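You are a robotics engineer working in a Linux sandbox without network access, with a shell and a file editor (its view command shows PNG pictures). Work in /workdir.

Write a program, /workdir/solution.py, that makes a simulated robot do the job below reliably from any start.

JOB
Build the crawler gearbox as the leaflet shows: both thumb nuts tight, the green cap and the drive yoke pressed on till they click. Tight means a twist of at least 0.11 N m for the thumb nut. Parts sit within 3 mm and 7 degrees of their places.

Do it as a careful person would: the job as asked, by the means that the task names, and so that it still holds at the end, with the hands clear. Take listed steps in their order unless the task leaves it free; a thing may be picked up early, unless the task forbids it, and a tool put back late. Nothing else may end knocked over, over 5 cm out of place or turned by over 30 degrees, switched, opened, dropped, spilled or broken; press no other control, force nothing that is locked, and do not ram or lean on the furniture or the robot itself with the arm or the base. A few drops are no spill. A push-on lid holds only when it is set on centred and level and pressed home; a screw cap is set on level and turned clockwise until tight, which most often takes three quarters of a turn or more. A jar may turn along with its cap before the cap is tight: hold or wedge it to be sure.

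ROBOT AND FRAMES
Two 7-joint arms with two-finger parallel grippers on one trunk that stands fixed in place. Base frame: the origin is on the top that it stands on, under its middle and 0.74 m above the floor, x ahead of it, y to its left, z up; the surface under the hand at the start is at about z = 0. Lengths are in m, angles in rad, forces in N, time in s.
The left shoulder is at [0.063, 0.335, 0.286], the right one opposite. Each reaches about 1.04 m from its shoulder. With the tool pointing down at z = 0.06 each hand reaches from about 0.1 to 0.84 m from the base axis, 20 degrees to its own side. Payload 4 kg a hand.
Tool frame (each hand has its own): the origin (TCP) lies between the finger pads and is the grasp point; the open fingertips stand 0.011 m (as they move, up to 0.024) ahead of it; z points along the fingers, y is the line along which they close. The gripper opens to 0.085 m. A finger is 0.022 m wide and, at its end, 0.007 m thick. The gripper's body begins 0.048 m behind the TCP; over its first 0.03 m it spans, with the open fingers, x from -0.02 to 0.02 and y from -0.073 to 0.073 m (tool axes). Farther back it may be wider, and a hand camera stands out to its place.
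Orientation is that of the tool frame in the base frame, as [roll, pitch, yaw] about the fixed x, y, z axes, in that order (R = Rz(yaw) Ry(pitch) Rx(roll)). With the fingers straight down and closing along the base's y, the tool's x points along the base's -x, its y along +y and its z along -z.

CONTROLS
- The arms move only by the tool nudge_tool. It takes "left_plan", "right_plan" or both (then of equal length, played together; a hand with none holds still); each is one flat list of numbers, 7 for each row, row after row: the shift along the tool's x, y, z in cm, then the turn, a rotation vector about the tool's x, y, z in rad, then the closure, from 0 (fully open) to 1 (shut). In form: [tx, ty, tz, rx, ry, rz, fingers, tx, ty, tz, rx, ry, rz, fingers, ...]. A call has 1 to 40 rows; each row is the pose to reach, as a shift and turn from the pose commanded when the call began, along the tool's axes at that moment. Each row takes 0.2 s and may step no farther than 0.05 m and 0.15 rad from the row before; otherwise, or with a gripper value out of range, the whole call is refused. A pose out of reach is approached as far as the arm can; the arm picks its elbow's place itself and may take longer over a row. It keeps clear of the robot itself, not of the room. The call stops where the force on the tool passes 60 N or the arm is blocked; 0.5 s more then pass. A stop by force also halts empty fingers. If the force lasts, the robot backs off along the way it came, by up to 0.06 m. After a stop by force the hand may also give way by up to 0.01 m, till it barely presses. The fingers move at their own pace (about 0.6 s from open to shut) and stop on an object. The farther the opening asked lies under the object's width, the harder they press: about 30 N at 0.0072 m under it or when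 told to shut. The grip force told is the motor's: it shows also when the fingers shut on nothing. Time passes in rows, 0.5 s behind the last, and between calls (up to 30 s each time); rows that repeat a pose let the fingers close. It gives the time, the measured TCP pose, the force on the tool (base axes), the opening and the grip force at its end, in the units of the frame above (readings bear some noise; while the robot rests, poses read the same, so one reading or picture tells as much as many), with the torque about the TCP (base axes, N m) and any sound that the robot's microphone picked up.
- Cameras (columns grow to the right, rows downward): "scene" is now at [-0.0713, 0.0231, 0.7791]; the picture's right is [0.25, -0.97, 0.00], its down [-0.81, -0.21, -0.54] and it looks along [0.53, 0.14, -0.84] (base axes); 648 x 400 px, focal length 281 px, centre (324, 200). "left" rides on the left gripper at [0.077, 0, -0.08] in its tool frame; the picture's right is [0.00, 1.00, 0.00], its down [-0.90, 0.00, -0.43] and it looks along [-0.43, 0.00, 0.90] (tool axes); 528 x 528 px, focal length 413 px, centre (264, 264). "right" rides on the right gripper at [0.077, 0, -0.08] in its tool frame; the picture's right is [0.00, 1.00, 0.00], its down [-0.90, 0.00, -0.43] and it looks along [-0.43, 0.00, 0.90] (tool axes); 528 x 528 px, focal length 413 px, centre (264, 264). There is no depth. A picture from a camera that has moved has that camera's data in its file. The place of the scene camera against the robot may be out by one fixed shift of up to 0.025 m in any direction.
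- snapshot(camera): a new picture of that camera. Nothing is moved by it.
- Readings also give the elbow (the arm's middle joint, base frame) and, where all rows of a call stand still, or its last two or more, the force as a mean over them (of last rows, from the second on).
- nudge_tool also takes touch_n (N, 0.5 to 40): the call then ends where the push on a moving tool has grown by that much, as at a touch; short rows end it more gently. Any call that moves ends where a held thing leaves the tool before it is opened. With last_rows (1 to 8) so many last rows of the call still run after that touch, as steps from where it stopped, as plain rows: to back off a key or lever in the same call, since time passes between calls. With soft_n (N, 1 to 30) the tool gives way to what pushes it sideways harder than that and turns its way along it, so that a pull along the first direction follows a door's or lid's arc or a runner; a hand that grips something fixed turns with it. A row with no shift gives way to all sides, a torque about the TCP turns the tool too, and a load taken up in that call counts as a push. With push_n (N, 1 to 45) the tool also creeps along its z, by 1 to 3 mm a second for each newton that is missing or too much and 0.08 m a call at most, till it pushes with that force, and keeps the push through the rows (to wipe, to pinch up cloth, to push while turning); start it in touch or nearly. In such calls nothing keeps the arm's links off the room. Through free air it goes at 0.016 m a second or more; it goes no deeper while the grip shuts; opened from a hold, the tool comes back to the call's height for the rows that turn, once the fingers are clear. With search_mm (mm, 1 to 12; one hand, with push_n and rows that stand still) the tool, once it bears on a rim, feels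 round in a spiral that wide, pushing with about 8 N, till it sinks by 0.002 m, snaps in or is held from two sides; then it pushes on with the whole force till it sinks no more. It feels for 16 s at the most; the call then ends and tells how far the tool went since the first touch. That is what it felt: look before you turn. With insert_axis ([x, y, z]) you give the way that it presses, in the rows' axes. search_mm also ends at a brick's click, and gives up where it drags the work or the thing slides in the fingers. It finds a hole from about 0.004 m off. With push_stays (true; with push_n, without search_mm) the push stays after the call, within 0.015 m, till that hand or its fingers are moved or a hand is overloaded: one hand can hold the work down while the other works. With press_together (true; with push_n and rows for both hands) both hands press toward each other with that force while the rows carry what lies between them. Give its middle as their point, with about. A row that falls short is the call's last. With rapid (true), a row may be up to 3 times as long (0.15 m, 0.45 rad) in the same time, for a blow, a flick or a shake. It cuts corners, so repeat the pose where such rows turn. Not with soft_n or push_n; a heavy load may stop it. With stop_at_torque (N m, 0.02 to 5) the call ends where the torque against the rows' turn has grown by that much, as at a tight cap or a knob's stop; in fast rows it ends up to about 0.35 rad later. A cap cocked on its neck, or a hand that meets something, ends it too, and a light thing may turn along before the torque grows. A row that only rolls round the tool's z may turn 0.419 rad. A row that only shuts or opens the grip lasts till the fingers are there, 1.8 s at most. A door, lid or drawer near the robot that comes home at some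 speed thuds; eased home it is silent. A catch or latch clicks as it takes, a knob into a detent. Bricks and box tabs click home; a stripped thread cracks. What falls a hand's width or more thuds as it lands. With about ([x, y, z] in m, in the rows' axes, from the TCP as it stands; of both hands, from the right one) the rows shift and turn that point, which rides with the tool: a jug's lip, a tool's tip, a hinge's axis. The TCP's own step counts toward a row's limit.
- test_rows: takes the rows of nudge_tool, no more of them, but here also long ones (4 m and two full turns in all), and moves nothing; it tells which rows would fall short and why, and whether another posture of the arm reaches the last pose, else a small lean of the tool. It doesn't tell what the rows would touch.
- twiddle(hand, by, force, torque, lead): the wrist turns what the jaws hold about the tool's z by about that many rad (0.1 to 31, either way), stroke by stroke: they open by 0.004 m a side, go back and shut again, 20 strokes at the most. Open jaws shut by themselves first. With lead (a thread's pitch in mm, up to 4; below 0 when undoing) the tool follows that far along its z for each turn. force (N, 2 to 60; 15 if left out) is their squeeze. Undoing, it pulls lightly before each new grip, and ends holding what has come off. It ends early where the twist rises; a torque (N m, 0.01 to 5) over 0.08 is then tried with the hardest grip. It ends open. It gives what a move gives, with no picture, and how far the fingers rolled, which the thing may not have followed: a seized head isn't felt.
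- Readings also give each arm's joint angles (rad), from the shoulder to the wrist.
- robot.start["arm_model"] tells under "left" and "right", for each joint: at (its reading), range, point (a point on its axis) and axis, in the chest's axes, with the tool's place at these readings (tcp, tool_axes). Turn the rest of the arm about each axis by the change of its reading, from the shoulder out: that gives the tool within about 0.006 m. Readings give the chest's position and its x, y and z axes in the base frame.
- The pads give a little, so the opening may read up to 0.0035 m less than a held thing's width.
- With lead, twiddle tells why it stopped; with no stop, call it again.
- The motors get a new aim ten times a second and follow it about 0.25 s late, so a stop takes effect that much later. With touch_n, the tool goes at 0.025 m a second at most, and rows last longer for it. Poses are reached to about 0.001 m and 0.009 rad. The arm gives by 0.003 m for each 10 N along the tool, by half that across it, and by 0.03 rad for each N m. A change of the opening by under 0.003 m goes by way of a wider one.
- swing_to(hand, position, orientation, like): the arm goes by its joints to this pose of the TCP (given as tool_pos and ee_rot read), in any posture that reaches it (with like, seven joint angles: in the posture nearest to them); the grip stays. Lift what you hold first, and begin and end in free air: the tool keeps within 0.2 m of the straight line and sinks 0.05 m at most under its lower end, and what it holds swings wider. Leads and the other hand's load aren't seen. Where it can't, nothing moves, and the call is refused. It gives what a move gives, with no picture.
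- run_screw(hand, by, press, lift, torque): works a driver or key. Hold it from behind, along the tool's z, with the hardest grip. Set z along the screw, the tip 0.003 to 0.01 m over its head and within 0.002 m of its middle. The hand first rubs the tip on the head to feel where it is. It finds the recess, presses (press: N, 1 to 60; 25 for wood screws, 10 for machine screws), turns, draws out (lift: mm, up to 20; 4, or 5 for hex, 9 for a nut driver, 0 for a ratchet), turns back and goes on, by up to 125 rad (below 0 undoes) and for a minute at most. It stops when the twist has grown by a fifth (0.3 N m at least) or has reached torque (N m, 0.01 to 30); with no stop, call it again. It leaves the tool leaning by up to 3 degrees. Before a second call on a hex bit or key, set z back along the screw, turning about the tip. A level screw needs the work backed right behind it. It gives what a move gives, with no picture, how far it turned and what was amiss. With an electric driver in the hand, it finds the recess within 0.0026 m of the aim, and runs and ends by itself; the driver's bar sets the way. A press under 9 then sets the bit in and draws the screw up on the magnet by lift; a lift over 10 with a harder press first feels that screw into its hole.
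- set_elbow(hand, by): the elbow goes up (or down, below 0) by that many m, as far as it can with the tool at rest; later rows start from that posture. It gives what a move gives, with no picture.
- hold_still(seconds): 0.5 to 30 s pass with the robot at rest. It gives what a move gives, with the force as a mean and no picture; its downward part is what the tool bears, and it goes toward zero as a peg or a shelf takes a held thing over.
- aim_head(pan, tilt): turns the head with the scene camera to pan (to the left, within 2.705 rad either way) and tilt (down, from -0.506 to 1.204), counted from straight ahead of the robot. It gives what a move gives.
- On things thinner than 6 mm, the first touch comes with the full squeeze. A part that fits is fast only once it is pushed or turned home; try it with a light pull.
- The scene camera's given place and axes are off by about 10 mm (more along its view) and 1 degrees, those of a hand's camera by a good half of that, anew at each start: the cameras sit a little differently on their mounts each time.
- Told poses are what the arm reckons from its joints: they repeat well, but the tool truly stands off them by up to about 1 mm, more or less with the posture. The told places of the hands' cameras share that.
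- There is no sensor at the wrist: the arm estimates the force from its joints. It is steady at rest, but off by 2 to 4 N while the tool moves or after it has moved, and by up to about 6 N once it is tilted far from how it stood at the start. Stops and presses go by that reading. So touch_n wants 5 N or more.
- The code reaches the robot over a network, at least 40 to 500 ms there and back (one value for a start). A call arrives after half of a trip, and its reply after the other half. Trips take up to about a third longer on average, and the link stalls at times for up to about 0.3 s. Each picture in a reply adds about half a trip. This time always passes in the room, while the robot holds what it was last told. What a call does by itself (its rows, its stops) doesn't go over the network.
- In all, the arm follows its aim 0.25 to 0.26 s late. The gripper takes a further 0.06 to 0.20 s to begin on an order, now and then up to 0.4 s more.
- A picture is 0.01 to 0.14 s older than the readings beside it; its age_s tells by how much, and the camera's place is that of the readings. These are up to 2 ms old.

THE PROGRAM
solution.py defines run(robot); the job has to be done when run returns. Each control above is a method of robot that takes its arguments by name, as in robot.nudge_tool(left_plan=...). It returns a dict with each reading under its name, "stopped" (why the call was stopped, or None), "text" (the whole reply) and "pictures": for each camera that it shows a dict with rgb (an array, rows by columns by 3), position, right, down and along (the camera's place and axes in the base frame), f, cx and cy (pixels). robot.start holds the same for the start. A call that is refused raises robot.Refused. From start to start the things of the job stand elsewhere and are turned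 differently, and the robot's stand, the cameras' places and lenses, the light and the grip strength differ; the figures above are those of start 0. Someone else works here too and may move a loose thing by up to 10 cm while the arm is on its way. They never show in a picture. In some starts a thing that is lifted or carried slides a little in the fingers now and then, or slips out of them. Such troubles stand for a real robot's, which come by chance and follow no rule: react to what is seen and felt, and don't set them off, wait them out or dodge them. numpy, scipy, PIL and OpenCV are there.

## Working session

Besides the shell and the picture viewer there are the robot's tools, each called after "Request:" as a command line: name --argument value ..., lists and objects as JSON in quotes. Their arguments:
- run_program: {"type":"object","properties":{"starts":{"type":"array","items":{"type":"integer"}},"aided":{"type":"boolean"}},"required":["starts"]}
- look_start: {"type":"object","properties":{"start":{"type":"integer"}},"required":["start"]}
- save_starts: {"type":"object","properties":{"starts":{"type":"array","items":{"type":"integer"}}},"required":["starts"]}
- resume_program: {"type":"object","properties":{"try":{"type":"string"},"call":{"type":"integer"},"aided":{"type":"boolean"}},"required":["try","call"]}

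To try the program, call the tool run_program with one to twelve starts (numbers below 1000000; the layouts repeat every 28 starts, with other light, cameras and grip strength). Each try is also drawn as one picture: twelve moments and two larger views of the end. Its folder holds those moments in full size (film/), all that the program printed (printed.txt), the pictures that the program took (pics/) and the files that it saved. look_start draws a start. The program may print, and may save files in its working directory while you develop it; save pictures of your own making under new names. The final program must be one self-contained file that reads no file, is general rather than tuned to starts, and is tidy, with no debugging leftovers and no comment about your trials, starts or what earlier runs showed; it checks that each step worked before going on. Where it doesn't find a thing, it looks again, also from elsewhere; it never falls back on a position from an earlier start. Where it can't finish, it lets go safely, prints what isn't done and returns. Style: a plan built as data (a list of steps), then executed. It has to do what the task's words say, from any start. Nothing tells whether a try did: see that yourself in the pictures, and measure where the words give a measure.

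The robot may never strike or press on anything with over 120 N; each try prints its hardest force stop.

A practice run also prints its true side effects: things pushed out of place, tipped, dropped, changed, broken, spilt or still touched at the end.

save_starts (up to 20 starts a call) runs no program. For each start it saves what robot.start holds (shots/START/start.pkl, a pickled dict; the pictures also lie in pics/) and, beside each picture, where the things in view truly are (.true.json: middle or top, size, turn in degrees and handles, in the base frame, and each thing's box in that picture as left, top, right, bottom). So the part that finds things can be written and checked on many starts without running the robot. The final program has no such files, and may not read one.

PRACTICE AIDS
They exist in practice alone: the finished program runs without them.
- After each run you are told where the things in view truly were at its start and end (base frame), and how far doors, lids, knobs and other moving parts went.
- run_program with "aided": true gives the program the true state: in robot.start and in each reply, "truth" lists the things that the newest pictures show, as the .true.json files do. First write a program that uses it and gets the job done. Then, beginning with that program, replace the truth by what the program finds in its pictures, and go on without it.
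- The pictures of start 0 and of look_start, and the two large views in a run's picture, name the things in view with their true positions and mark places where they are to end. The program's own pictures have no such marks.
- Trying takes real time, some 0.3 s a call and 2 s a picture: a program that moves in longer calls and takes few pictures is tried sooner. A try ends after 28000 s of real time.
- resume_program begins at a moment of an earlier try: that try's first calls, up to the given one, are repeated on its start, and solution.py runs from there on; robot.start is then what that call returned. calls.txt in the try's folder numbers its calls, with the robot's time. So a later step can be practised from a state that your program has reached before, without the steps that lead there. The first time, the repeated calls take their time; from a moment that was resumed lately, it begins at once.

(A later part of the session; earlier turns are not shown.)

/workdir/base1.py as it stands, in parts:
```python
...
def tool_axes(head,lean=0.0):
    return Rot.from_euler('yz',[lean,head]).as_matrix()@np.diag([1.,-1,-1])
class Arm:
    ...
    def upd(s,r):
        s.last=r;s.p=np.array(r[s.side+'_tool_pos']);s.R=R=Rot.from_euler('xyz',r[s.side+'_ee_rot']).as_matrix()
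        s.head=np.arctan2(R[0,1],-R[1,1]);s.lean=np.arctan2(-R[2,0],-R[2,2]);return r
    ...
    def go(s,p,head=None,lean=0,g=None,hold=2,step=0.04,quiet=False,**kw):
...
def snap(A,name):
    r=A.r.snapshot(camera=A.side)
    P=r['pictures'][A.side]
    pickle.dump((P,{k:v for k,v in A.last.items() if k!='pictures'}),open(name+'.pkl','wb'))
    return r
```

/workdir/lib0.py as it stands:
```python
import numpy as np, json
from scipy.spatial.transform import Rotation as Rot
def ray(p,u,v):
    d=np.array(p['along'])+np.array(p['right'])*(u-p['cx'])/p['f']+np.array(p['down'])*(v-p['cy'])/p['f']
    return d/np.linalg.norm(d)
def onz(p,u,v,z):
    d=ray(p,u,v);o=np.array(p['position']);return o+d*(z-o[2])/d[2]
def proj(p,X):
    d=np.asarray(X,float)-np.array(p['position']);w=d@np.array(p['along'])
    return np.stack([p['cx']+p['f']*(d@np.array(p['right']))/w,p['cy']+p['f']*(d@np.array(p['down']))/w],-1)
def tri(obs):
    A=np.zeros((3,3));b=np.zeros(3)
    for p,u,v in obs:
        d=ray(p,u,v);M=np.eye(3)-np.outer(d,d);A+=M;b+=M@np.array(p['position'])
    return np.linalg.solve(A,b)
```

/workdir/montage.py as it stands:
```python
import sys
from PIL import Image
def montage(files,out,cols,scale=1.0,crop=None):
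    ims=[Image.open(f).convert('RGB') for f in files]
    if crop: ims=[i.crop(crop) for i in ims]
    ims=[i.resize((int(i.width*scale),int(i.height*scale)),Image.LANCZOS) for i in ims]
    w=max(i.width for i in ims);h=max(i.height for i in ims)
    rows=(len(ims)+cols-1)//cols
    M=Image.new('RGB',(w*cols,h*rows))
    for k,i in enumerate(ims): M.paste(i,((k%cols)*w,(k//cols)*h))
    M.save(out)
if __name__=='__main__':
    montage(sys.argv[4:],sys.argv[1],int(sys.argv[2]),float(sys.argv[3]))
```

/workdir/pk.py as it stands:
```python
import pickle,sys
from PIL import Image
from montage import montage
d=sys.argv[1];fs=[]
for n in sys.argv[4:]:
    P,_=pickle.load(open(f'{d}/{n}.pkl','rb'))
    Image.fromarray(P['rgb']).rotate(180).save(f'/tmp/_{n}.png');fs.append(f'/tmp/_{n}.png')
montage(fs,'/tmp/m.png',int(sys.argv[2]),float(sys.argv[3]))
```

```bash
cd /workdir; d=$(ls -d runs/* | tail -1); head -50 $d/printed.txt | cut -c1-130
```

```text
l [0.4 0.4 0.3] err [ 0.1  0.4 -0.1] [ 1. -0. -0.] [0.7, -0.4, 0.5] 0.0851  1.7
r [0.28 0.   0.2 ] err [-0.4 -0.2  0.1] [0. 0. 1.] [0.8, -0.1, 0.5] 0.0851  3.6
[0.84, 0.337, -0.185, 1.829, 0.073, 0.983, 2.087]
[0.838, 0.335, -0.185, 1.829, 0.073, 0.983, 2.087] 4.7 None
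r [0.273 0.    0.17 ] err [0.1 0.2 0. ] [ 0. -0.  2.] [1.1, 0.1, 0.9] 0.0851  6.5
[0.852, 0.375, -0.188, 1.888, 0.089, 0.885, 2.058]
r [0.273 0.    0.17 ] err [ 0.4  0.1 -0.4] [-1.  4.  1.] [0.2, -0.4, 0.7] 0.0851  9.8
[0.998, 0.367, 0.009, 1.892, -0.007, 0.885, 1.375]
r [0.273 0.    0.17 ] err [ 0.1 -0.1  0.4] [-2. -2. -4.] [1.1, -0.7, 1.6] 0.0851  13.0
[1.124, 0.363, 0.171, 1.897, -0.077, 0.887, 0.649]
r [0.273 0.    0.17 ] err [-0.4 -0.5 -0.4] [ 2. -4. -0.] [0.2, -0.3, 1.1] 0.0851  16.3
[1.274, 0.368, 0.368, 1.909, -0.166, 0.888, -0.044]
r [0.273 0.    0.17 ] err [0.4 0.3 0.4] [4. 5. 2.] [0.5, -0.4, 0.5] 0.0851  19.5
[1.412, 0.393, 0.565, 1.908, -0.269, 0.915, -0.712]
r [0.273 0.    0.17 ] err [-0.3  0.5  0.2] [-3. -3.  2.] [0.5, -0.9, 1.5] 0.0851  22.7
[1.567, 0.433, 0.78, 1.915, -0.368, 0.944, -1.393]
r [0.273 0.    0.17 ] err [-0.1 -0.3 -0.5] [-2. -4.  1.] [-0.1, 0.2, 1.2] 0.0851  25.9
[1.702, 0.499, 0.998, 1.922, -0.497, 0.991, -2.046]
r [0.273 0.    0.105] err [0.3 0.2 0. ] [ 4.  2. -6.] [0.6, -0.2, 1.2] 0.0851  28.4
[1.6, 0.606, 0.88, 2.004, -0.641, 0.831, -1.93]
r [0.273 0.    0.105] err [-0.4 -0.3  0.6] [-2.  5. -2.] [-0.2, 0.2, 1.2] 0.0851  31.6
[1.457, 0.539, 0.651, 1.993, -0.469, 0.766, -1.307]
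r [0.273 0.    0.105] err [ 0.5  0.5 -0.8] [-2. -3.  4.] [1.3, 0.0, -0.3] 0.0851  34.9
[1.321, 0.506, 0.445, 1.991, -0.318, 0.712, -0.679]
r [0.273 0.    0.105] err [-0.5 -0.8  0.5] [ 4. -3. -5.] [1.3, 0.1, 1.1] 0.0851  38.1
[1.152, 0.478, 0.213, 1.993, -0.154, 0.681, -0.066]
r [0.273 0.    0.105] err [ 0.4 -0.   0.2] [0. 2. 1.] [0.5, 0.4, 0.6] 0.0851  41.3
[0.995, 0.482, 0.003, 1.977, -0.003, 0.682, 0.581]
r [0.273 0.    0.105] err [-0.3  0.6 -0.8] [ 0. -0.  3.] [-0.3, -0.5, 0.4] 0.0851  44.6
[0.848, 0.496, -0.204, 1.974, 0.154, 0.686, 1.216]
r [0.273 0.    0.105] err [0.2 0.3 0.2] [ 0. -2.  2.] [1.1, -1.2, 1.0] 0.0851  47.8
[0.681, 0.529, -0.436, 1.967, 0.333, 0.714, 1.824]
r [0.273 0.04  0.12 ] err [-0.4 -0.8 -0.1] [-1.  7. -6.] [0.6, -1.0, 0.8] 0.0261  51.8
r [0.273 0.04  0.1  ] err [ 0.  -0.1  0.2] [ 0. -2.  4.] [0.9, -1.1, 1.2] 0.0261  53.2
r [0.273 0.04  0.1  ] err [0.1 0.  0.3] [ 2. -2.  4.] [0.8, -0.9, 0.9] 0.0261  54.6
r [0.273 0.04  0.1  ] err [ 0.1 -0.1 -0.7] [-7. -4. -4.] [0.9, -1.1, 0.6] 0.0261  56.0
   desc [-0.1  0.6 -9.4]
   desc [  0.3   0.9 -19.7]
   desc [  0.4   1.1 -30. ]
r [0.273 0.04  0.07 ] err [-0.3 -0.1  0.6] [ 2. -2. -4.] [1.0, -1.4, 1.1] 0.0261  62.2
r [0.273 0.04  0.07 ] err [-0.2 -0.3 -0.6] [-2.  8.  4.] [0.9, -0.2, 1.1] 0.0261  63.6
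r [0.273 0.04  0.07 ] err [ 0.6 -0.1  0.5] [ 1. -2.  4.] [1.2, -0.6, 1.0] 0.0261  65.0
r [0.273 0.04  0.07 ] err [-0.4 -0.4  0.4] [ 2. -2. -4.] [1.3, 0.0, 1.5] 0.0261  66.4
   desc [-0.1  0.6 -3.9]
   desc [-0.1  0.6 -6.8]
   desc [ 0.1  0.8 -9.5]
   still [ 0.1  0.8 -9.5]
r [0.273 0.04  0.12 ] err [ 0.1 -0.4  0.2] [ 4. -4.  4.] [-0.2, -0.4, -0.2] 0.0848  74.3
r [ 0.273 -0.04   0.12 ] err [-0.7 -0.2  0.3] [-2.  8. -3.] [0.0, 1.4, 0.1] 0.0251  75.9
r [ 0.273 -0.04   0.1  ] err [-0.1  0.2 -0.3] [-0. -2. -3.] [1.3, 0.7, 0.8] 0.0251  77.3
```

```bash
cd /workdir; cat > ortho.py <<'E'
import numpy as np,cv2,pickle
from lib0 import *
def ortho(P,c,z,half,res,yaw=0):
    hx,hy=half
    a=np.arange(-hx,hx,res);b=np.arange(-hy,hy,res)
    A,B=np.meshgrid(a,b)
    ex=np.array([np.sin(yaw),-np.cos(yaw),0]);ey=np.array([-np.cos(yaw),-np.sin(yaw),0])
    X=np.array([c[0],c[1],z])+A[...,None]*ex+B[...,None]*ey
    uv=proj(P,X).astype(np.float32)
    return cv2.remap(P['rgb'],uv[...,0],uv[...,1],cv2.INTER_CUBIC)
E
python3 - <<'E'
from ortho import *
from PIL import Image
P,_=pickle.load(open('runs/007_start0/cal_left_0.17_3.14.pkl','rb'))
im=ortho(P,[0.273,0],0.014,(0.12,0.05),0.0002)
for i in range(0,1200,50): im[:6,i]=255; im[247:253,i]=(255,255,0)
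for i in range(0,500,50): im[i,:6]=255
Image.fromarray(im).save('/tmp/a.png')
from montage import montage
for i,n in enumerate(['right_0.105_1.57','right_0.17_0','left_0.105_1.57']):
    Image.fromarray(pickle.load(open(f'runs/007_start0/cal_{n}.pkl','rb'))[0]['rgb']).resize((400,400)).save(f'/tmp/b{i}.png')
M=Image.new('RGB',(1200,900));M.paste(Image.open('/tmp/a.png'),(0,0))
for i in range(3): M.paste(Image.open(f'/tmp/b{i}.png'),(400*i,500))
M.save('/tmp/m.png')
E
```

```text
(no output)
```

View /tmp/m.png

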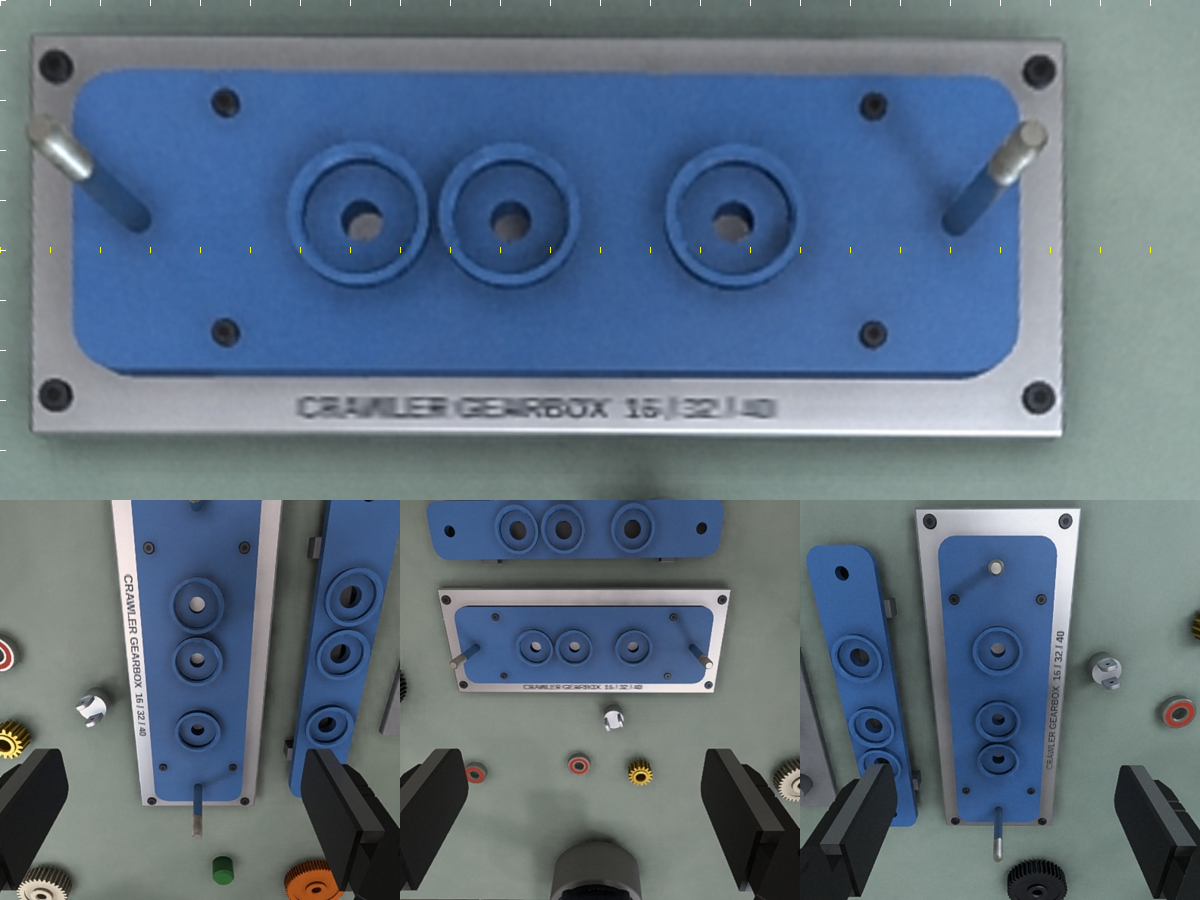

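```bash
cd /workdir; cat > ba.py <<'E'
import numpy as np,cv2,pickle,glob,sys
from scipy.spatial.transform import Rotation as Rot
from scipy.optimize import least_squares
class View:
    def __init__(s,P):
        s.img=cv2.GaussianBlur(P['rgb'].astype(np.float32),(0,0),0.6);s.rgb=P['rgb']
        s.o0=np.array(P['position']);A=np.stack([P['right'],P['down'],P['along']],1);u,_,vt=np.linalg.svd(A);s.A0=u@vt
        s.f=P['f'];s.c=np.array([P['cx'],P['cy']])-0.5
    def cam(s,m): return s.o0+s.A0@m[:3],s.A0@Rot.from_rotvec(m[3:6]).as_matrix()
    def proj(s,X,m):
        o,A=s.cam(m);d=(X-o)@A;xy=d[...,:2]/d[...,2:]
        if len(m)>6: xy=xy*(1+m[6]+m[7]*(xy**2).sum(-1,keepdims=True))
        return s.c+s.f*xy
    def sample(s,uv):
        uv=uv.astype(np.float32);return cv2.remap(s.img,uv[...,0],uv[...,1],cv2.INTER_CUBIC,borderMode=cv2.BORDER_REPLICATE)
def circle(c,r,n):
    a=np.arange(n)*2*np.pi/n;N=np.stack([np.cos(a),np.sin(a),0*a],1);return np.array(c)+r*N,N
def hits(V,m,X,N,w,reach):
    uv=V.proj(X,m);t=V.proj(X+1e-4*np.cross([0,0,1.],N),m)-uv;n=np.stack([t[:,1],-t[:,0]],1);n/=np.linalg.norm(n,axis=1)[:,None]
    n*=np.sign(((V.proj(X+1e-4*N,m)-uv)*n).sum(1))[:,None]
    k=np.arange(-reach-1,reach+1.01,0.5);pr=V.sample(uv[:,None]+n[:,None]*k[None,:,None])@np.array(w,float)
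    g=pr[:,2:]-pr[:,:-2];k=k[1:-1];i=g[:,1:-1].argmax(1)+1;r=np.arange(len(i));a,b,c=g[r,i-1],g[r,i],g[r,i+1]
    ok=(b>=a)&(b>=c)&(uv.min(1)>4)&(uv.max(1)<523)
    d=k[i]+0.25*(a-c)/np.minimum(a-2*b+c,-1e-6)
    return uv+n*d[:,None],n,np.where(ok,b,0)
def blob(V,m,c,r=0.003,reach=9):
    uv=V.proj(np.array(c),m)
    if uv.min()<14 or uv.max()>513: return None
    X,N=circle(c,r,24);u=V.proj(X,m);sh=np.zeros(2)
    g=np.arange(-reach,reach+1);G=np.stack(np.meshgrid(g,g),-1).reshape(-1,2)
    lum=lambda q:V.sample(q)[...,2]
    o=lum(uv+(u-uv)*1.35+G[:,None]);i=lum(uv+(u-uv)*0.65+G[:,None]);sc=np.sort((o-i)/(o+i+10),1)[:,3]
    if sc.max()<0.1: return None
    sh=G[sc.argmax()].astype(float)
    c0=V.c.copy()
    for _ in range(3):
        V.c=c0+sh;q,n,st=hits(V,m,X,N,[0,0.3,0.7],2);u=V.proj(X,m);ok=st>3
        if ok.sum()<16: V.c=c0;return None
        A=np.c_[n,np.ones(len(n))][ok];e=((q-u)*n).sum(1)[ok];x=np.linalg.lstsq(A,e,rcond=None)[0];sh+=x[:2]
    V.c=c0
    if np.std(e-A@x)>0.5: return None
    return uv+sh
def world(b,X):
    R=Rot.from_euler('z',b[2]).as_matrix();return np.array(X)@R.T+[b[0],b[1],0]
if __name__=='__main__':
  for side,b0 in (('left',[0.278,0.0106,-np.pi/2]),('right',[0.273,0.004,-np.pi/2])):
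    fs=sorted(glob.glob(f'runs/007_start0/cal_{side}*'));Vs=[View(pickle.load(open(f,'rb'))[0]) for f in fs]
    geo=np.array([0.065,0.023,0.0145,0.102,0.034,0.0085])
    def pts(g): return np.array([[a*g[0],b*g[1],g[2]] for a in(-1,1) for b in(-1,1)]+[[a*g[3],b*g[4],g[5]] for a in(-1,1) for b in(-1,1)])
    m=np.zeros(6);b=np.array(b0)
    use=[i for i,f in enumerate(fs) if '0.17_3.14' in f]
    for it in range(9):
        obs=[(i,j,blob(Vs[i],m,X,reach=12 if it<7 else 4)) for i in use for j,X in enumerate(world(b,pts(geo)))];obs=[o for o in obs if o[2] is not None]
        free=it>=7
        def res(x):
            g=x[9:15] if free else geo;W=world(x[6:9],pts(g))
            return np.concatenate([Vs[i].proj(W[j],x[:6])-q for i,j,q in obs]+[x[:3]/0.01,x[3:6]/0.02,(x[9:]-geo)/0.01])
        s=least_squares(res,np.r_[m,b,geo],loss='soft_l1',x_scale=0.01);m,b=s.x[:6],s.x[6:9]
        if free: geo=s.x[9:]
        order=['3.14','2.36','1.57','0.78','0.','-0.78','-1.57']
        use=[i for i,f in enumerate(fs) if any('_'+k in f and (k!='0.' or f.endswith('_0.pkl')) for k in order[:it+2])]
    r=res(s.x)[:2*len(obs)].reshape(-1,2)
    print(side,len(obs),'m',np.round(m*1000,2),'b',np.round(b*1000,2),'geo',np.round(geo*1000,2),'rms',r.std())
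    W=world(b,pts(geo))
    for i,f in enumerate(fs):
        o=[(j,q) for k,j,q in obs if k==i]
        if len(o)<4: continue
        f2=lambda d:np.concatenate([Vs[i].proj(W[j]+d,m)-q for j,q in o])
        s=least_squares(f2,np.zeros(3),x_scale=0.001);print('  ',f[-16:],len(o),np.round(s.x*1000,2),round(s.fun.std(),2))
    pickle.dump((m,b),open(f'/tmp/cal_{side}.pkl','wb'))
E
python3 ba.py
```

```text
left 102 m [-1.54 -2.75 -2.42  2.55 -5.63 -0.63] b [  275.73     7.54 -1573.7 ] geo [ 65.18  23.05  13.19 102.12  34.05   5.44] rms 0.4694256615739227
   _0.105_-0.78.pkl 7 [-0.03  0.03 -0.07] 0.54
   _0.105_-1.57.pkl 6 [ 0.   -0.36 -0.63] 0.31
   t_0.105_0.78.pkl 7 [ 0.09 -0.11  0.14] 0.35
   left_0.105_0.pkl 7 [-0.17  0.03  0.21] 0.47
   t_0.105_1.57.pkl 8 [-0.02 -0.11  0.05] 0.31
   t_0.105_2.36.pkl 7 [-0.09 -0.17  0.08] 0.35
   t_0.105_3.14.pkl 7 [ 0.04 -0.14 -0.14] 0.44
   t_0.17_-0.78.pkl 8 [-0.02  0.39  0.12] 0.44
   t_0.17_-1.57.pkl 6 [ 0.27 -0.33 -0.91] 0.22
   ft_0.17_0.78.pkl 8 [ 0.13  0.1  -0.01] 0.27
   _left_0.17_0.pkl 7 [ 0.1  -0.16  0.13] 0.34
   ft_0.17_1.57.pkl 8 [-0.08  0.15 -0.04] 0.27
   ft_0.17_2.36.pkl 8 [ 0.05  0.19 -0.17] 0.29
   ft_0.17_3.14.pkl 8 [0.12 0.25 0.1 ] 0.38
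right 95 m [ 6.05  5.11  5.    5.64 -3.62  1.02] b [  277.5      7.52 -1571.77] geo [ 65.14  23.06  14.49 102.21  34.09   6.45] rms 0.4516397834542505
   _0.105_-0.78.pkl 6 [ 0.08 -0.03  0.17] 0.38
   _0.105_-1.57.pkl 6 [ 0.06 -0.15  0.45] 0.29
   t_0.105_0.78.pkl 6 [-0.08 -0.26  0.02] 0.28
   ight_0.105_0.pkl 6 [ 0.04 -0.2  -0.01] 0.39
   t_0.105_1.57.pkl 6 [-0.05 -0.1  -0.38] 0.24
   t_0.105_2.36.pkl 6 [ 0.03 -0.06 -0.05] 0.49
   t_0.105_3.14.pkl 8 [-0.19  0.02  0.1 ] 0.5
   t_0.17_-0.78.pkl 8 [-0.14  0.28 -0.08] 0.31
   t_0.17_-1.57.pkl 8 [-0.04 -0.13 -0.06] 0.34
   ht_0.17_0.78.pkl 7 [0.07 0.22 0.07] 0.34
   right_0.17_0.pkl 7 [0.13 0.35 0.14] 0.32
   ht_0.17_1.57.pkl 6 [ 0.07 -0.21 -0.28] 0.21
   ht_0.17_2.36.pkl 7 [ 0.19  0.06 -0.3 ] 0.35
   ht_0.17_3.14.pkl 8 [ 0.02  0.09 -0.01] 0.36
```

```bash
cd /workdir; cat > ba2.py <<'E'
from ba import *
for side in ('left','right'):
    fs=sorted(glob.glob(f'runs/007_start0/cal_{side}*'));Vs=[View(pickle.load(open(f,'rb'))[0]) for f in fs]
    m,b=pickle.load(open(f'/tmp/cal_{side}.pkl','rb'))
    dz=-0.001 if side=='left' else 0
    P0=np.array([[a*0.065,c*0.023,0.0145+dz] for a in(-1,1) for c in(-1,1)]+[[a*0.102,c*0.034,0.0065+dz] for a in(-1,1) for c in(-1,1)])
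    obs=[(i,j,blob(Vs[i],m,X,reach=4)) for i in range(len(Vs)) for j,X in enumerate(world(b,P0))];obs=[o for o in obs if o[2] is not None]
    for ex in (0,1):
        def res(x):
            W=world(x[8:11],P0);mm=x[:8]*([1]*6+[ex,ex]);D=x[11:].reshape(-1,3)
            return np.concatenate([Vs[i].proj(W[j]+D[i],mm)-q for i,j,q in obs]+[x[:3]/0.01,x[3:6]/0.02,x[6:8],x[11:]/0.001])
        s=least_squares(res,np.r_[m,0,0,b,np.zeros(3*len(Vs))],x_scale=0.01)
        r=s.fun[:2*len(obs)].reshape(-1,2);print(side,np.round(s.x[:11]*1000,2),r.std(), 'D',np.round(s.x[11:].reshape(-1,3).std(0)*1000,2))
    for j in range(8):
        print(j,' '.join('%.1f,%.1f'%tuple(r[k]) for k,o in enumerate(obs) if o[1]==j))
E
python3 ba2.py
```

```text
left [-1.90000e+00 -2.35000e+00 -2.26000e+00  3.99000e+00 -4.11000e+00
 -1.18000e+00 -0.00000e+00  0.00000e+00  2.75740e+02  7.53000e+00
 -1.57266e+03] 0.3740916564754131 D [0.11 0.19 0.21]
left [-1.91000e+00 -2.52000e+00 -3.28000e+00  3.16000e+00 -4.04000e+00
 -1.20000e+00  5.11000e+00 -1.26000e+00  2.75740e+02  7.52000e+00
 -1.57264e+03] 0.3698991237486833 D [0.1  0.2  0.21]
0 -0.3,-0.6 0.5,-0.2 -0.1,0.3 -0.6,-0.1 -0.0,0.1 0.1,-0.1 0.2,-0.2 -0.4,-0.6 0.2,-0.2 -0.2,0.2 -0.5,-0.1 -0.0,0.3 0.3,0.1 0.5,-0.2
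1 -0.3,-0.5 -0.3,-0.1 -0.1,0.3 -0.5,-0.1 -0.0,0.4 0.3,0.1 0.4,-0.3 -0.4,-0.6 -0.1,-0.2 -0.2,0.2 -0.4,-0.1 -0.1,0.3 0.3,0.3 0.5,-0.2
2 -0.4,-0.0 -0.0,-0.3 -0.6,0.2 -0.1,0.6 0.6,0.5 0.8,0.1 -0.3,-0.2 -0.1,-0.2 -0.3,0.2 -0.0,0.5 0.4,0.3 0.6,0.0
3 -0.5,-0.3 -0.0,-0.3 -0.4,0.5 -0.9,-0.1 0.2,0.7 0.4,0.4 0.6,0.3 -0.3,-0.3 -0.0,-0.2 -0.3,0.3 -0.6,-0.1 0.1,0.5 0.3,0.3 0.4,0.3
4 1.0,0.4 0.3,-0.2 0.4,-0.1 0.0,-0.6 0.5,0.2 0.3,-0.2 0.3,0.0 -0.0,-0.5 -0.3,-0.5 -0.7,-0.2
5 0.4,-0.3 0.8,-0.0 -0.2,-0.4 -0.5,-0.6 -0.8,-0.4 0.5,0.6 0.2,-0.3 0.5,0.0 -0.1,-0.3 -0.2,-0.2 -0.4,-0.2
6 0.3,0.7 -0.1,0.5 0.3,-0.4 0.6,0.1 -0.1,-0.4 -0.3,-0.1 -0.5,0.2 0.3,0.5 -0.1,0.6 0.3,-0.3 0.4,0.1 -0.1,-0.4 -0.3,-0.3 -0.4,0.1
7 0.3,0.5 -0.1,0.6 0.4,-0.2 0.4,0.2 0.1,-0.5 -0.6,-0.2 -0.8,0.4 0.3,0.5 -0.1,0.5 0.4,-0.1 0.3,0.1 0.1,-0.5 -0.5,-0.2 -0.7,0.3
right [    5.9      4.87     5.4      4.86    -2.47    -3.19    -0.       0.
   277.47     7.52 -1567.32] 0.35190985923743395 D [0.09 0.18 0.15]
right [    5.9      4.9      4.84     4.97    -2.45    -3.22     2.13     2.66
   277.47     7.52 -1567.29] 0.35067108498544997 D [0.1  0.18 0.15]
0 -0.2,0.0 0.1,0.3 0.1,-0.1 -0.4,-0.1 0.3,-0.1 0.3,-0.4 0.6,-0.0 -0.3,0.2 -0.2,0.2 -0.2,-0.3 -0.4,0.0 0.1,-0.1 0.3,-0.3 0.4,-0.0
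1 -0.1,0.1 -0.1,0.3 -0.0,0.0 -0.3,0.0 -0.2,-0.0 0.3,-0.4 0.5,-0.2 -0.2,0.1 -0.1,0.3 -0.2,-0.2 -0.3,-0.0 -0.1,-0.1 0.2,-0.4 0.5,0.0
2 -0.4,0.3 0.2,0.1 -0.2,-0.3 -0.1,-0.3 0.2,-0.1 0.7,0.1 -0.4,0.4 0.0,0.7 -0.3,-0.1 0.0,-0.4 0.3,-0.1 0.6,0.1
3 -0.4,0.5 -0.0,0.2 -0.5,-0.4 -0.9,0.1 -0.0,-0.3 0.3,-0.0 0.7,0.2 -0.4,0.4 0.2,0.7 -0.4,-0.4 -0.7,-0.0 0.0,-0.2 0.3,-0.2 0.5,0.1
4 0.4,-0.6 0.0,-0.5 0.7,-0.2 -0.7,-0.1 0.3,-0.3 -0.1,-0.4 0.5,0.5 0.4,-0.1 -0.5,-0.1
5 -0.2,-0.5 -0.7,0.5 -0.6,-0.2 0.2,-0.4 -0.1,-0.5 0.5,-0.0 -0.5,0.3 -0.4,-0.1
6 0.8,-0.5 0.4,0.3 0.4,0.0 0.1,0.5 -0.7,0.1 0.4,-0.3 0.1,-0.4 0.3,0.4 0.4,0.1 0.0,0.4 -0.4,0.4 -0.5,-0.1
7 0.2,0.5 0.5,0.1 -0.1,0.4 -0.5,0.6 -0.6,0.2 0.4,-0.4 0.0,-0.6 0.3,0.3 0.4,0.1 -0.1,0.4 -0.3,0.4 -0.5,0.0
```

```bash
cd /workdir; cat > ba3.py <<'E'
from ba import *
for side in ('left','right'):
    fs=sorted(glob.glob(f'runs/007_start0/cal_{side}*'));Vs=[View(pickle.load(open(f,'rb'))[0]) for f in fs]
    m,b=pickle.load(open(f'/tmp/cal_{side}.pkl','rb'))
    dz=-0.001 if side=='left' else 0
    P0=np.array([[a*0.065,c*0.023,0.0145+dz] for a in(-1,1) for c in(-1,1)]+[[a*0.102,c*0.034,0.0065+dz] for a in(-1,1) for c in(-1,1)])
    obs=[(i,j,blob(Vs[i],m,X,reach=4)) for i in range(len(Vs)) for j,X in enumerate(world(b,P0))];obs=[o for o in obs if o[2] is not None]
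    def res(x):
        P=P0.copy();P[4:]+=x[9:12];P[4:,:2]*=1+x[12]
        W=world(x[6:9],P);D=x[13:].reshape(-1,3)
        return np.concatenate([Vs[i].proj(W[j]+D[i],x[:6])-q for i,j,q in obs]+[x[:3]/0.01,x[3:6]/0.02,x[13:]/0.001])
    s=least_squares(res,np.r_[m,b,0,0,0,0,np.zeros(3*len(Vs))],x_scale=0.01)
    np.set_printoptions(suppress=True,linewidth=150)
    r=s.fun[:2*len(obs)].reshape(-1,2);print(side,np.round(s.x[:13]*1000,2),r.std(), 'D',np.round(s.x[13:].reshape(-1,3).std(0)*1000,2))
    m,b,D=s.x[:6],s.x[6:9],s.x[13:].reshape(-1,3)
    pickle.dump((m,b,D),open(f'/tmp/cal3_{side}.pkl','wb'))
    for sx in (-0.0375,-0.0075,0.0375):
      for r0,z0,sg in ((0.0142,0.017,-1),(0.0115,0.017,1)):
        p=np.array([sx,0,z0+dz,r0])
        for it in range(4):
            H=[]
            for i,V in enumerate(Vs):
                X,N=circle(world(b,p[:3])+D[i],p[3],48);q,n,st=hits(V,m,X,N,[0,0.3*sg,0.7*sg],2);H.append((q,n,st>2))
            def f(p):
                return np.concatenate([((Vs[i].proj(circle(world(b,p[:3])+D[i],p[3],48)[0],m)-q)*n).sum(1)[ok] for i,(q,n,ok) in enumerate(H)])
            s=least_squares(f,p,loss='cauchy',f_scale=0.3,x_scale=0.001);p=s.x
        print('  ring',np.round(p*1000,2),len(s.fun),np.median(abs(s.fun)).round(2))
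E
python3 ba3.py
```

```text
left [   -1.55    -2.85    -2.1      1.87    -5.56    -2.1    275.72     7.29 -1572.14    -0.6      0.      -0.09     0.55] 0.09457772034889558 D [0.12 0.15 0.13]
  ring [-37.94   0.05  16.55  14.01] 662 0.1
  ring [-37.62  -0.24  15.67  11.64] 672 0.34
  ring [-8.01  0.04 16.47 14.01] 667 0.1
  ring [-7.7  -0.3  15.46 11.64] 671 0.37
  ring [37.    0.04 16.35 14.  ] 668 0.11
  ring [37.31 -0.33 15.28 11.71] 672 0.41
right [    5.97     4.79     5.52     4.53    -2.79    -3.09   277.48     7.33 -1567.48    -0.56     0.01     0.01    -0.04] 0.07369033386203938 D [0.09 0.15 0.13]
  ring [-37.98   0.03  17.47  14.  ] 667 0.1
  ring [-37.67  -0.29  16.5   11.67] 669 0.35
  ring [-8.02  0.03 17.42 14.01] 664 0.11
  ring [-7.73 -0.38 16.46 11.72] 672 0.37
  ring [36.99  0.03 17.32 14.  ] 657 0.11
  ring [37.27 -0.4  16.35 11.73] 672 0.42
```

```bash
cd /workdir
cp base1.py solution.py; cat >> solution.py <<'E'
def run(robot):
    np.set_printoptions(suppress=True,linewidth=150)
    A=Arm(robot,'right')
    def step(d,n=1,hold=0):
        d=A.R.T@np.array(d)*100
        rows=sum([[*(d*i/n),0,0,0,0.7] for i in list(range(1,n+1))+[n]*hold],[])
        return A.upd(robot.nudge_tool(right_plan=[float(x) for x in rows]))
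    A.go([0.273,0,0.14],1.57,g=0.7);A.go([0.273,0,0.10],1.57);p=A.p.copy();R0=A.R
    for ax in (0,1):
        out=[]
        for sg in [1]*8+[-1]*12+[1]*4:
            d=np.zeros(3);d[ax]=sg*0.0002;step(d);out.append('%.1f,%.1f'%tuple((A.p-p)[:2]*1000))
        print('ax',ax,' '.join(out))
    rng=np.random.default_rng(0)
    for gain in (1.0,0.6):
      for k in range(5):
        A.go([0.273+rng.uniform(-.1,.1),rng.uniform(-.15,.15),0.14],1.57+rng.uniform(-1,1),quiet=True,hold=0)
        T=np.array([0.273,rng.uniform(-.04,.04),0.10])
        A.go(T+[0,0,0.03],1.57,quiet=True);A.go(T,1.57,quiet=True);out=[]
        for i in range(5):
            out.append('%.1f,%.1f'%tuple((A.p-T)[:2]*1000));e=T-A.p;e[2]=0;step(e*gain+[0,0,-0.001],hold=1)
        out.append('|')
        for i in range(3):
            out.append('%.1f,%.1f'%tuple((A.p-T)[:2]*1000));step([0,0,-0.003],3)
        print(gain,' '.join(out),np.round(Rot.from_matrix(A.R@tool_axes(1.57).T).as_rotvec()*1000))
    A.go([0.273,0,0.14],1.57)
    print(A.last['right_joint angles'])
    r=A.upd(robot.swing_to(hand='right',position=[0.273,0,0.14],orientation=list(Rot.from_matrix(tool_axes(1.57)).as_euler('xyz')),like=[1.0,0.4,0,1.9,0,0.8,0.56]))
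    print(r['right_joint angles'],r['right_tool_pos'],r['clock'],r['stopped'])
E
```

```text
(no output)
```

Request:
run_program --starts '[0]' --aided true

```text
start 0: the program ran to its end; ended at 211 s after 162 calls; force stops 0; side effects: none; picture: runs/008_start0/film.png
truly, at the start (base frame, m): ball bearing middle [0.065, 0.235, 0.004], turned 177.0 degrees; ball bearing middle [0.158, 0.016, 0.004], turned 118.0 degrees; ball bearing middle [0.451, 0.368, 0.004], turned -44.0 degrees; ball bearing middle [0.351, 0.321, 0.004], turned 58.0 degrees; ball bearing middle [0.147, 0.118, 0.004], turned 103.0 degrees; ball bearing middle [0.097, 0.169, 0.004], turned 50.0 degrees; long shaft middle [0.422, 0.029, 0.039], turned -91.0 degrees; short shaft middle [0.422, -0.016, 0.029], turned -91.0 degrees; output shaft middle [0.423, 0.074, 0.034], turned -91.0 degrees; small gear middle [0.151, -0.043, 0.008], turned -12.0 degrees; idler gear middle [0.142, -0.196, 0.008], turned -34.0 degrees; large gear middle [0.243, 0.188, 0.008], turned -24.0 degrees; spur gear middle [0.378, -0.191, 0.006], turned -86.0 degrees; bearing bridge middle [0.356, 0.012, 0.016], turned -90.0 degrees; spacer middle [0.388, -0.286, 0.012], turned 9.0 degrees; spacer middle [0.472, -0.302, 0.012], turned -131.0 degrees
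truly, at the end (base frame, m): ball bearing middle [0.065, 0.235, 0.004], turned 177.0 degrees; ball bearing middle [0.158, 0.016, 0.004], turned 118.0 degrees; ball bearing middle [0.451, 0.368, 0.004], turned -44.0 degrees; ball bearing middle [0.351, 0.321, 0.004], turned 58.0 degrees; ball bearing middle [0.147, 0.118, 0.004], turned 103.0 degrees; ball bearing middle [0.097, 0.169, 0.004], turned 50.0 degrees; small gear middle [0.151, -0.043, 0.008], turned -12.0 degrees; idler gear middle [0.142, -0.196, 0.008], turned -34.0 degrees; large gear middle [0.243, 0.188, 0.008], turned -24.0 degrees; spur gear middle [0.378, -0.191, 0.006], turned -86.0 degrees; bearing bridge middle [0.356, 0.012, 0.016], turned -90.0 degrees; spacer middle [0.388, -0.286, 0.012], turned 9.0 degrees; spacer middle [0.472, -0.302, 0.012], turned -131.0 degrees; thumb nut middle [0.293, 0.303, 0.009], turned 49.0 degrees; thumb nut middle [0.393, 0.249, 0.009], turned -141.0 degrees; retaining cap middle [0.297, -0.172, 0.008], turned -151.0 degrees
r [0.273 0.    0.14 ] err [-0.3 -0.1  0.2] [-2.  2. -3.] [0.0, 0.1, 0.8] 0.0257  3.5
r [0.273 0.    0.1  ] err [ 0.2 -0.  -0.2] [-2.  2. -3.] [0.5, 0.0, 1.7] 0.0257  5.0
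ax 0 0.0,0.2 0.0,0.1 1.3,0.5 1.2,0.5 1.2,0.5 1.2,0.5 1.2,0.5 2.0,0.6 2.0,0.6 0.8,0.5 0.9,0.5 0.9,0.5 0.9,0.5 0.9,0.5 0.0,0.3 0.1,0.3 0.1,0.3 0.1,0.3 0.1,0.3 -0.3,0.1 -0.8,-0.2 0.2,0.3 0.2,0.3 0.2,0.3
ax 1 0.2,0.3 0.2,0.3 0.2,0.3 -0.2,1.2 -0.2,1.2 -0.2,1.2 -0.2,1.2 0.0,1.5 0.5,2.0 0.5,2.0 0.8,0.8 0.8,0.9 0.8,0.9 0.8,0.9 0.8,0.9 -0.2,0.0 0.0,0.3 0.0,0.3 0.0,0.3 0.6,-0.7 0.5,-0.6 0.4,0.2 0.7,-0.3 0.7,-0.3
1.0 -0.4,-0.6 0.3,0.7 -0.4,-0.7 0.5,0.4 -0.7,0.1 | 0.6,-0.6 1.0,-0.2 0.5,-0.1 [-6.  4. -5.]
1.0 -0.4,0.0 -0.4,0.3 0.4,0.1 -0.5,0.3 0.7,-0.7 | -0.5,-0.1 -0.3,0.4 -0.3,0.2 [-3.  1. -5.]
1.0 -0.6,0.1 0.6,0.3 -0.7,-0.1 0.6,-0.8 0.6,0.1 | -0.7,0.2 -0.2,0.4 -0.7,0.4 [-5.  4.  1.]
1.0 0.4,-0.4 0.2,-0.1 -0.6,0.0 0.5,0.3 -0.7,0.1 | 0.7,-0.7 1.0,-0.2 0.9,-0.2 [ 5.  0. -4.]
1.0 0.5,-0.1 0.5,0.1 -0.5,0.1 0.5,-0.1 -0.5,0.1 | 0.4,0.4 0.0,0.1 0.3,0.6 [2. 2. 1.]
0.6 -0.6,-0.4 0.3,-0.3 -0.2,0.9 0.2,-0.3 0.1,-0.2 | -1.1,-0.4 -0.4,0.0 -0.3,-0.1 [ 2.  6. -1.]
0.6 -0.1,-0.1 -0.3,-0.5 0.7,0.2 -0.2,-0.1 -0.2,-0.2 | -0.1,-0.3 0.0,-0.1 0.2,0.1 [ 2. -1.  5.]
0.6 -0.4,0.3 -0.4,0.1 -0.3,0.3 0.9,-0.3 -0.2,-0.0 | -0.3,-0.2 0.0,0.4 -0.1,-0.0 [ 3. -1. -3.]
0.6 0.5,-0.1 0.1,-0.2 0.5,-0.1 0.3,-0.1 -0.7,0.7 | 0.5,-0.0 0.4,-0.0 0.1,-0.1 [ 5.  4. -3.]
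0.6 0.1,0.5 0.0,0.3 0.4,-0.5 -0.2,0.8 0.3,-0.5 | 0.0,0.6 -0.1,0.2 -0.2,-0.0 [-3.  4. -1.]
r [0.273 0.    0.14 ] err [-0.1 -0.2  0.3] [-0. -6. -1.] [0.9, -0.1, 0.5] 0.0257  209.6
[1.059, 0.41, 0.084, 1.943, -0.042, 0.787, 0.614]
[0.997, 0.414, 0.0, 1.939, 0.007, 0.787, 0.567] [0.273, -0.0002, 0.1401] 210.9 None
```

```bash
cd /workdir
cp base1.py solution.py; cat >> solution.py <<'E'
def run(robot):
    A=Arm(robot,'right');L=Arm(robot,'left')
    L.go([0.36,0.38,0.34],np.pi,quiet=True);A.go([0.36,-0.38,0.34],np.pi,quiet=True)
    for H,s in ((L,1),(A,-1)):
        for i,(x,y,h) in enumerate(((0.34,0.22,-2.6),(0.24,0.2,0.0),(0.27,-0.02,-0.6))):
            H.go([x,s*y,0.33],s*h,hold=3,quiet=True);snap(H,f'sv_{H.side}{i}');print(H.last[H.side+'_joint angles'],H.p)
        H.go([0.36,s*0.38,0.34],0,quiet=True)
E
sed -i 's/(0.34,0.22,-2.6)/(0.36,0.2,2.6)/' solution.py
```

```text
(no output)
```

Request:
run_program --starts '[2]' --aided true

```text
start 2: the program ran to its end; ended at 47 s after 18 calls; force stops 0; side effects: none; picture: runs/009_start2/film.png
truly, at the start (base frame, m): ball bearing middle [0.377, -0.102, 0.004], turned -147.0 degrees; ball bearing middle [0.134, 0.025, 0.004], turned 87.0 degrees; ball bearing middle [0.062, 0.145, 0.004], turned 92.0 degrees; ball bearing middle [0.255, 0.14, 0.004], turned 77.0 degrees; ball bearing middle [0.348, 0.258, 0.004], turned 98.0 degrees; ball bearing middle [0.149, 0.074, 0.004], turned 5.0 degrees; long shaft middle [0.382, 0.035, 0.039], turned -90.0 degrees; short shaft middle [0.382, -0.01, 0.029], turned -90.0 degrees; output shaft middle [0.382, 0.08, 0.034], turned -90.0 degrees; small gear middle [0.153, -0.092, 0.008], turned -172.0 degrees; idler gear middle [0.217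, -0.285, 0.008], turned -136.0 degrees; large gear middle [0.049, -0.224, 0.008], turned 10.0 degrees; spur gear middle [0.314, -0.272, 0.006], turned -32.0 degrees; bearing bridge middle [0.311, -0.081, 0.016], turned -89.0 degrees; spacer middle [0.047, -0.071, 0.012], turned 117.0 degrees; spacer middle [0.106, -0.092, 0.012], turned 77.0 degrees
truly, at the end (base frame, m): ball bearing middle [0.377, -0.102, 0.004], turned -147.0 degrees; ball bearing middle [0.134, 0.025, 0.004], turned 87.0 degrees; ball bearing middle [0.062, 0.145, 0.004], turned 92.0 degrees; ball bearing middle [0.255, 0.14, 0.004], turned 77.0 degrees; ball bearing middle [0.348, 0.258, 0.004], turned 98.0 degrees; ball bearing middle [0.149, 0.074, 0.004], turned 5.0 degrees; long shaft middle [0.382, 0.035, 0.039], turned -90.0 degrees; short shaft middle [0.382, -0.01, 0.029], turned -90.0 degrees; output shaft middle [0.382, 0.08, 0.034], turned -90.0 degrees; small gear middle [0.153, -0.092, 0.008], turned -172.0 degrees; idler gear middle [0.217, -0.285, 0.008], turned -136.0 degrees; large gear middle [0.049, -0.224, 0.008], turned 10.0 degrees; spur gear middle [0.314, -0.272, 0.006], turned -32.0 degrees; bearing bridge middle [0.311, -0.081, 0.016], turned -89.0 degrees; spacer middle [0.047, -0.071, 0.012], turned 117.0 degrees; spacer middle [0.106, -0.092, 0.012], turned 77.0 degrees
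[0.206, 0.054, -0.209, 1.728, 0.009, 1.36, -3.018] [0.3601 0.1994 0.3308]
[0.396, -0.209, -0.169, 1.962, -0.033, 1.384, -0.562] [0.2403 0.2007 0.3301]
[0.693, 0.271, -0.45, 1.497, 0.117, 1.403, -0.545] [ 0.2685 -0.0206  0.33  ]
[0.262, 0.052, -0.154, 1.735, 0.01, 1.354, -3.014] [ 0.3603 -0.1998  0.3293]
[0.449, -0.202, -0.136, 1.957, -0.023, 1.389, -0.581] [ 0.2402 -0.1997  0.3301]
[0.721, 0.262, -0.401, 1.501, 0.094, 1.396, -0.525] [0.269  0.0204 0.3302]
```

```bash
cd /workdir; d=$(ls -d runs/* | tail -1); python3 pk.py $d 3 1 sv_left0 sv_left1 sv_left2 sv_right0 sv_right1 sv_right2
```

```text
(no output)
```

View /tmp/m.png

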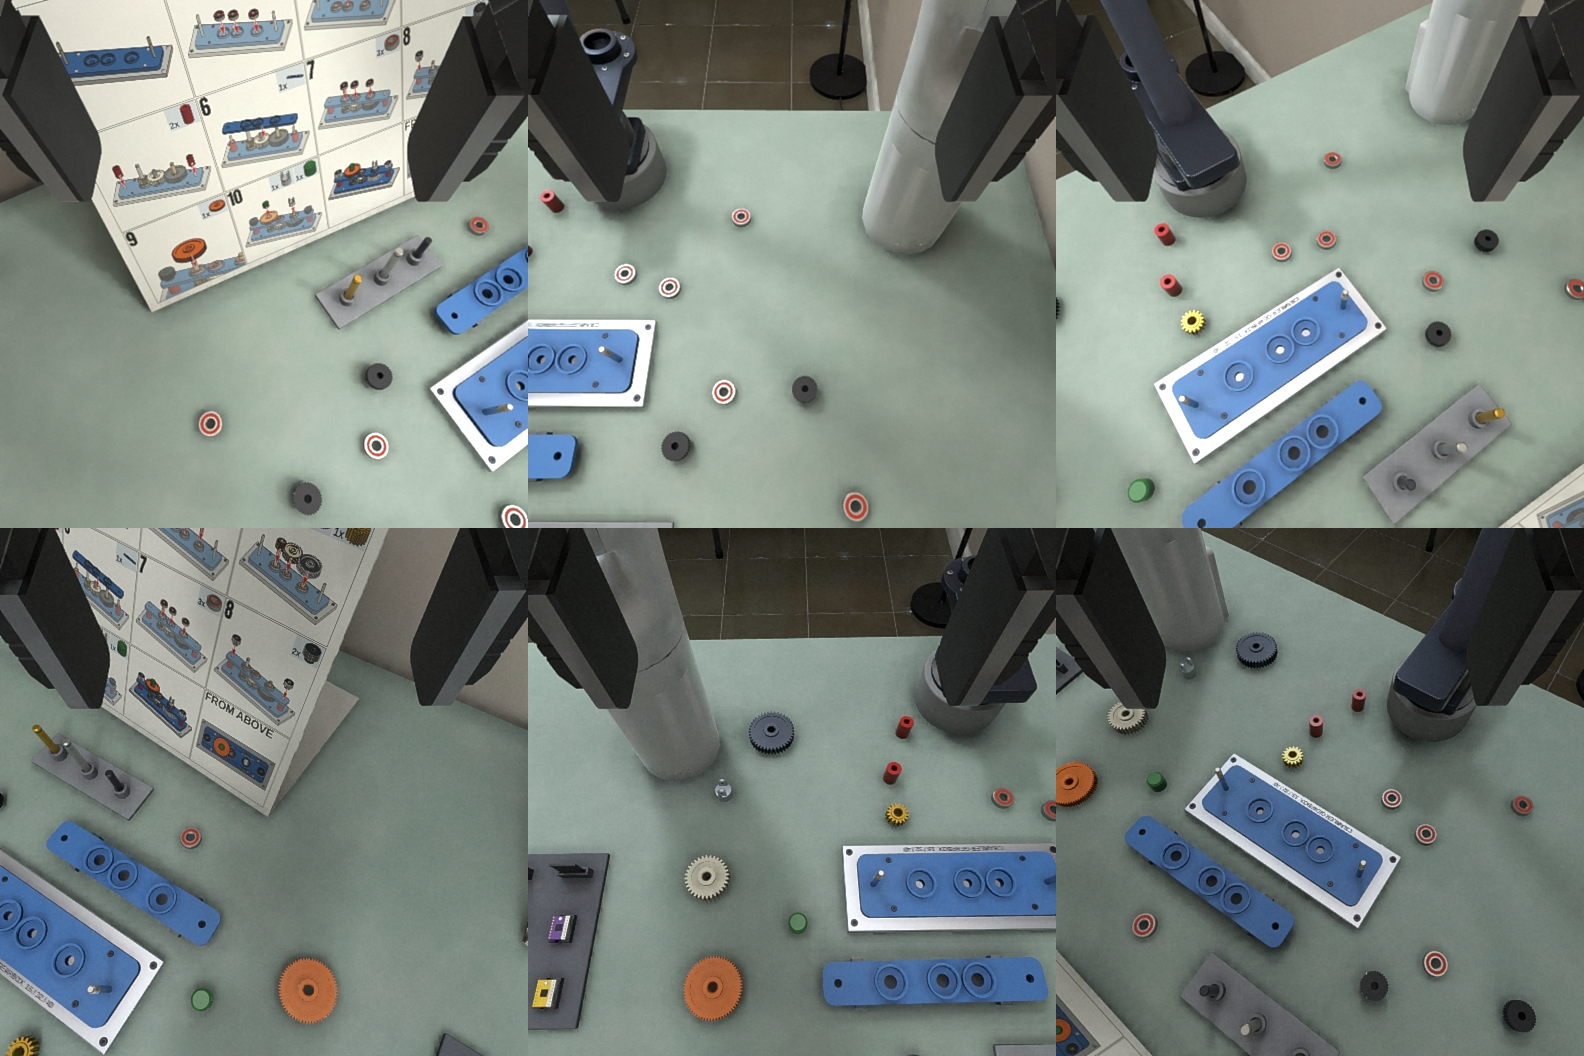

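```bash
cd /workdir; cp base1.py solution.py; cat >> solution.py <<'E'
def run(robot):
    A=Arm(robot,'right');L=Arm(robot,'left')
    L.go([0.36,0.38,0.34],np.pi,quiet=True);A.go([0.36,-0.38,0.34],np.pi,quiet=True)
    for H,s in ((L,1),(A,-1)):
        for i,(x,y,h) in enumerate(((0.34,0.12,1.57),(0.34,0.30,-1.57),(0.22,0.22,0.0),(0.2,0.02,-0.3))):
            H.go([x,s*y,0.33],s*h,hold=3,quiet=True);snap(H,f'sv_{H.side}{i}')
        H.go([0.36,s*0.38,0.34],0,quiet=True)
E
```

```text
(no output)
```

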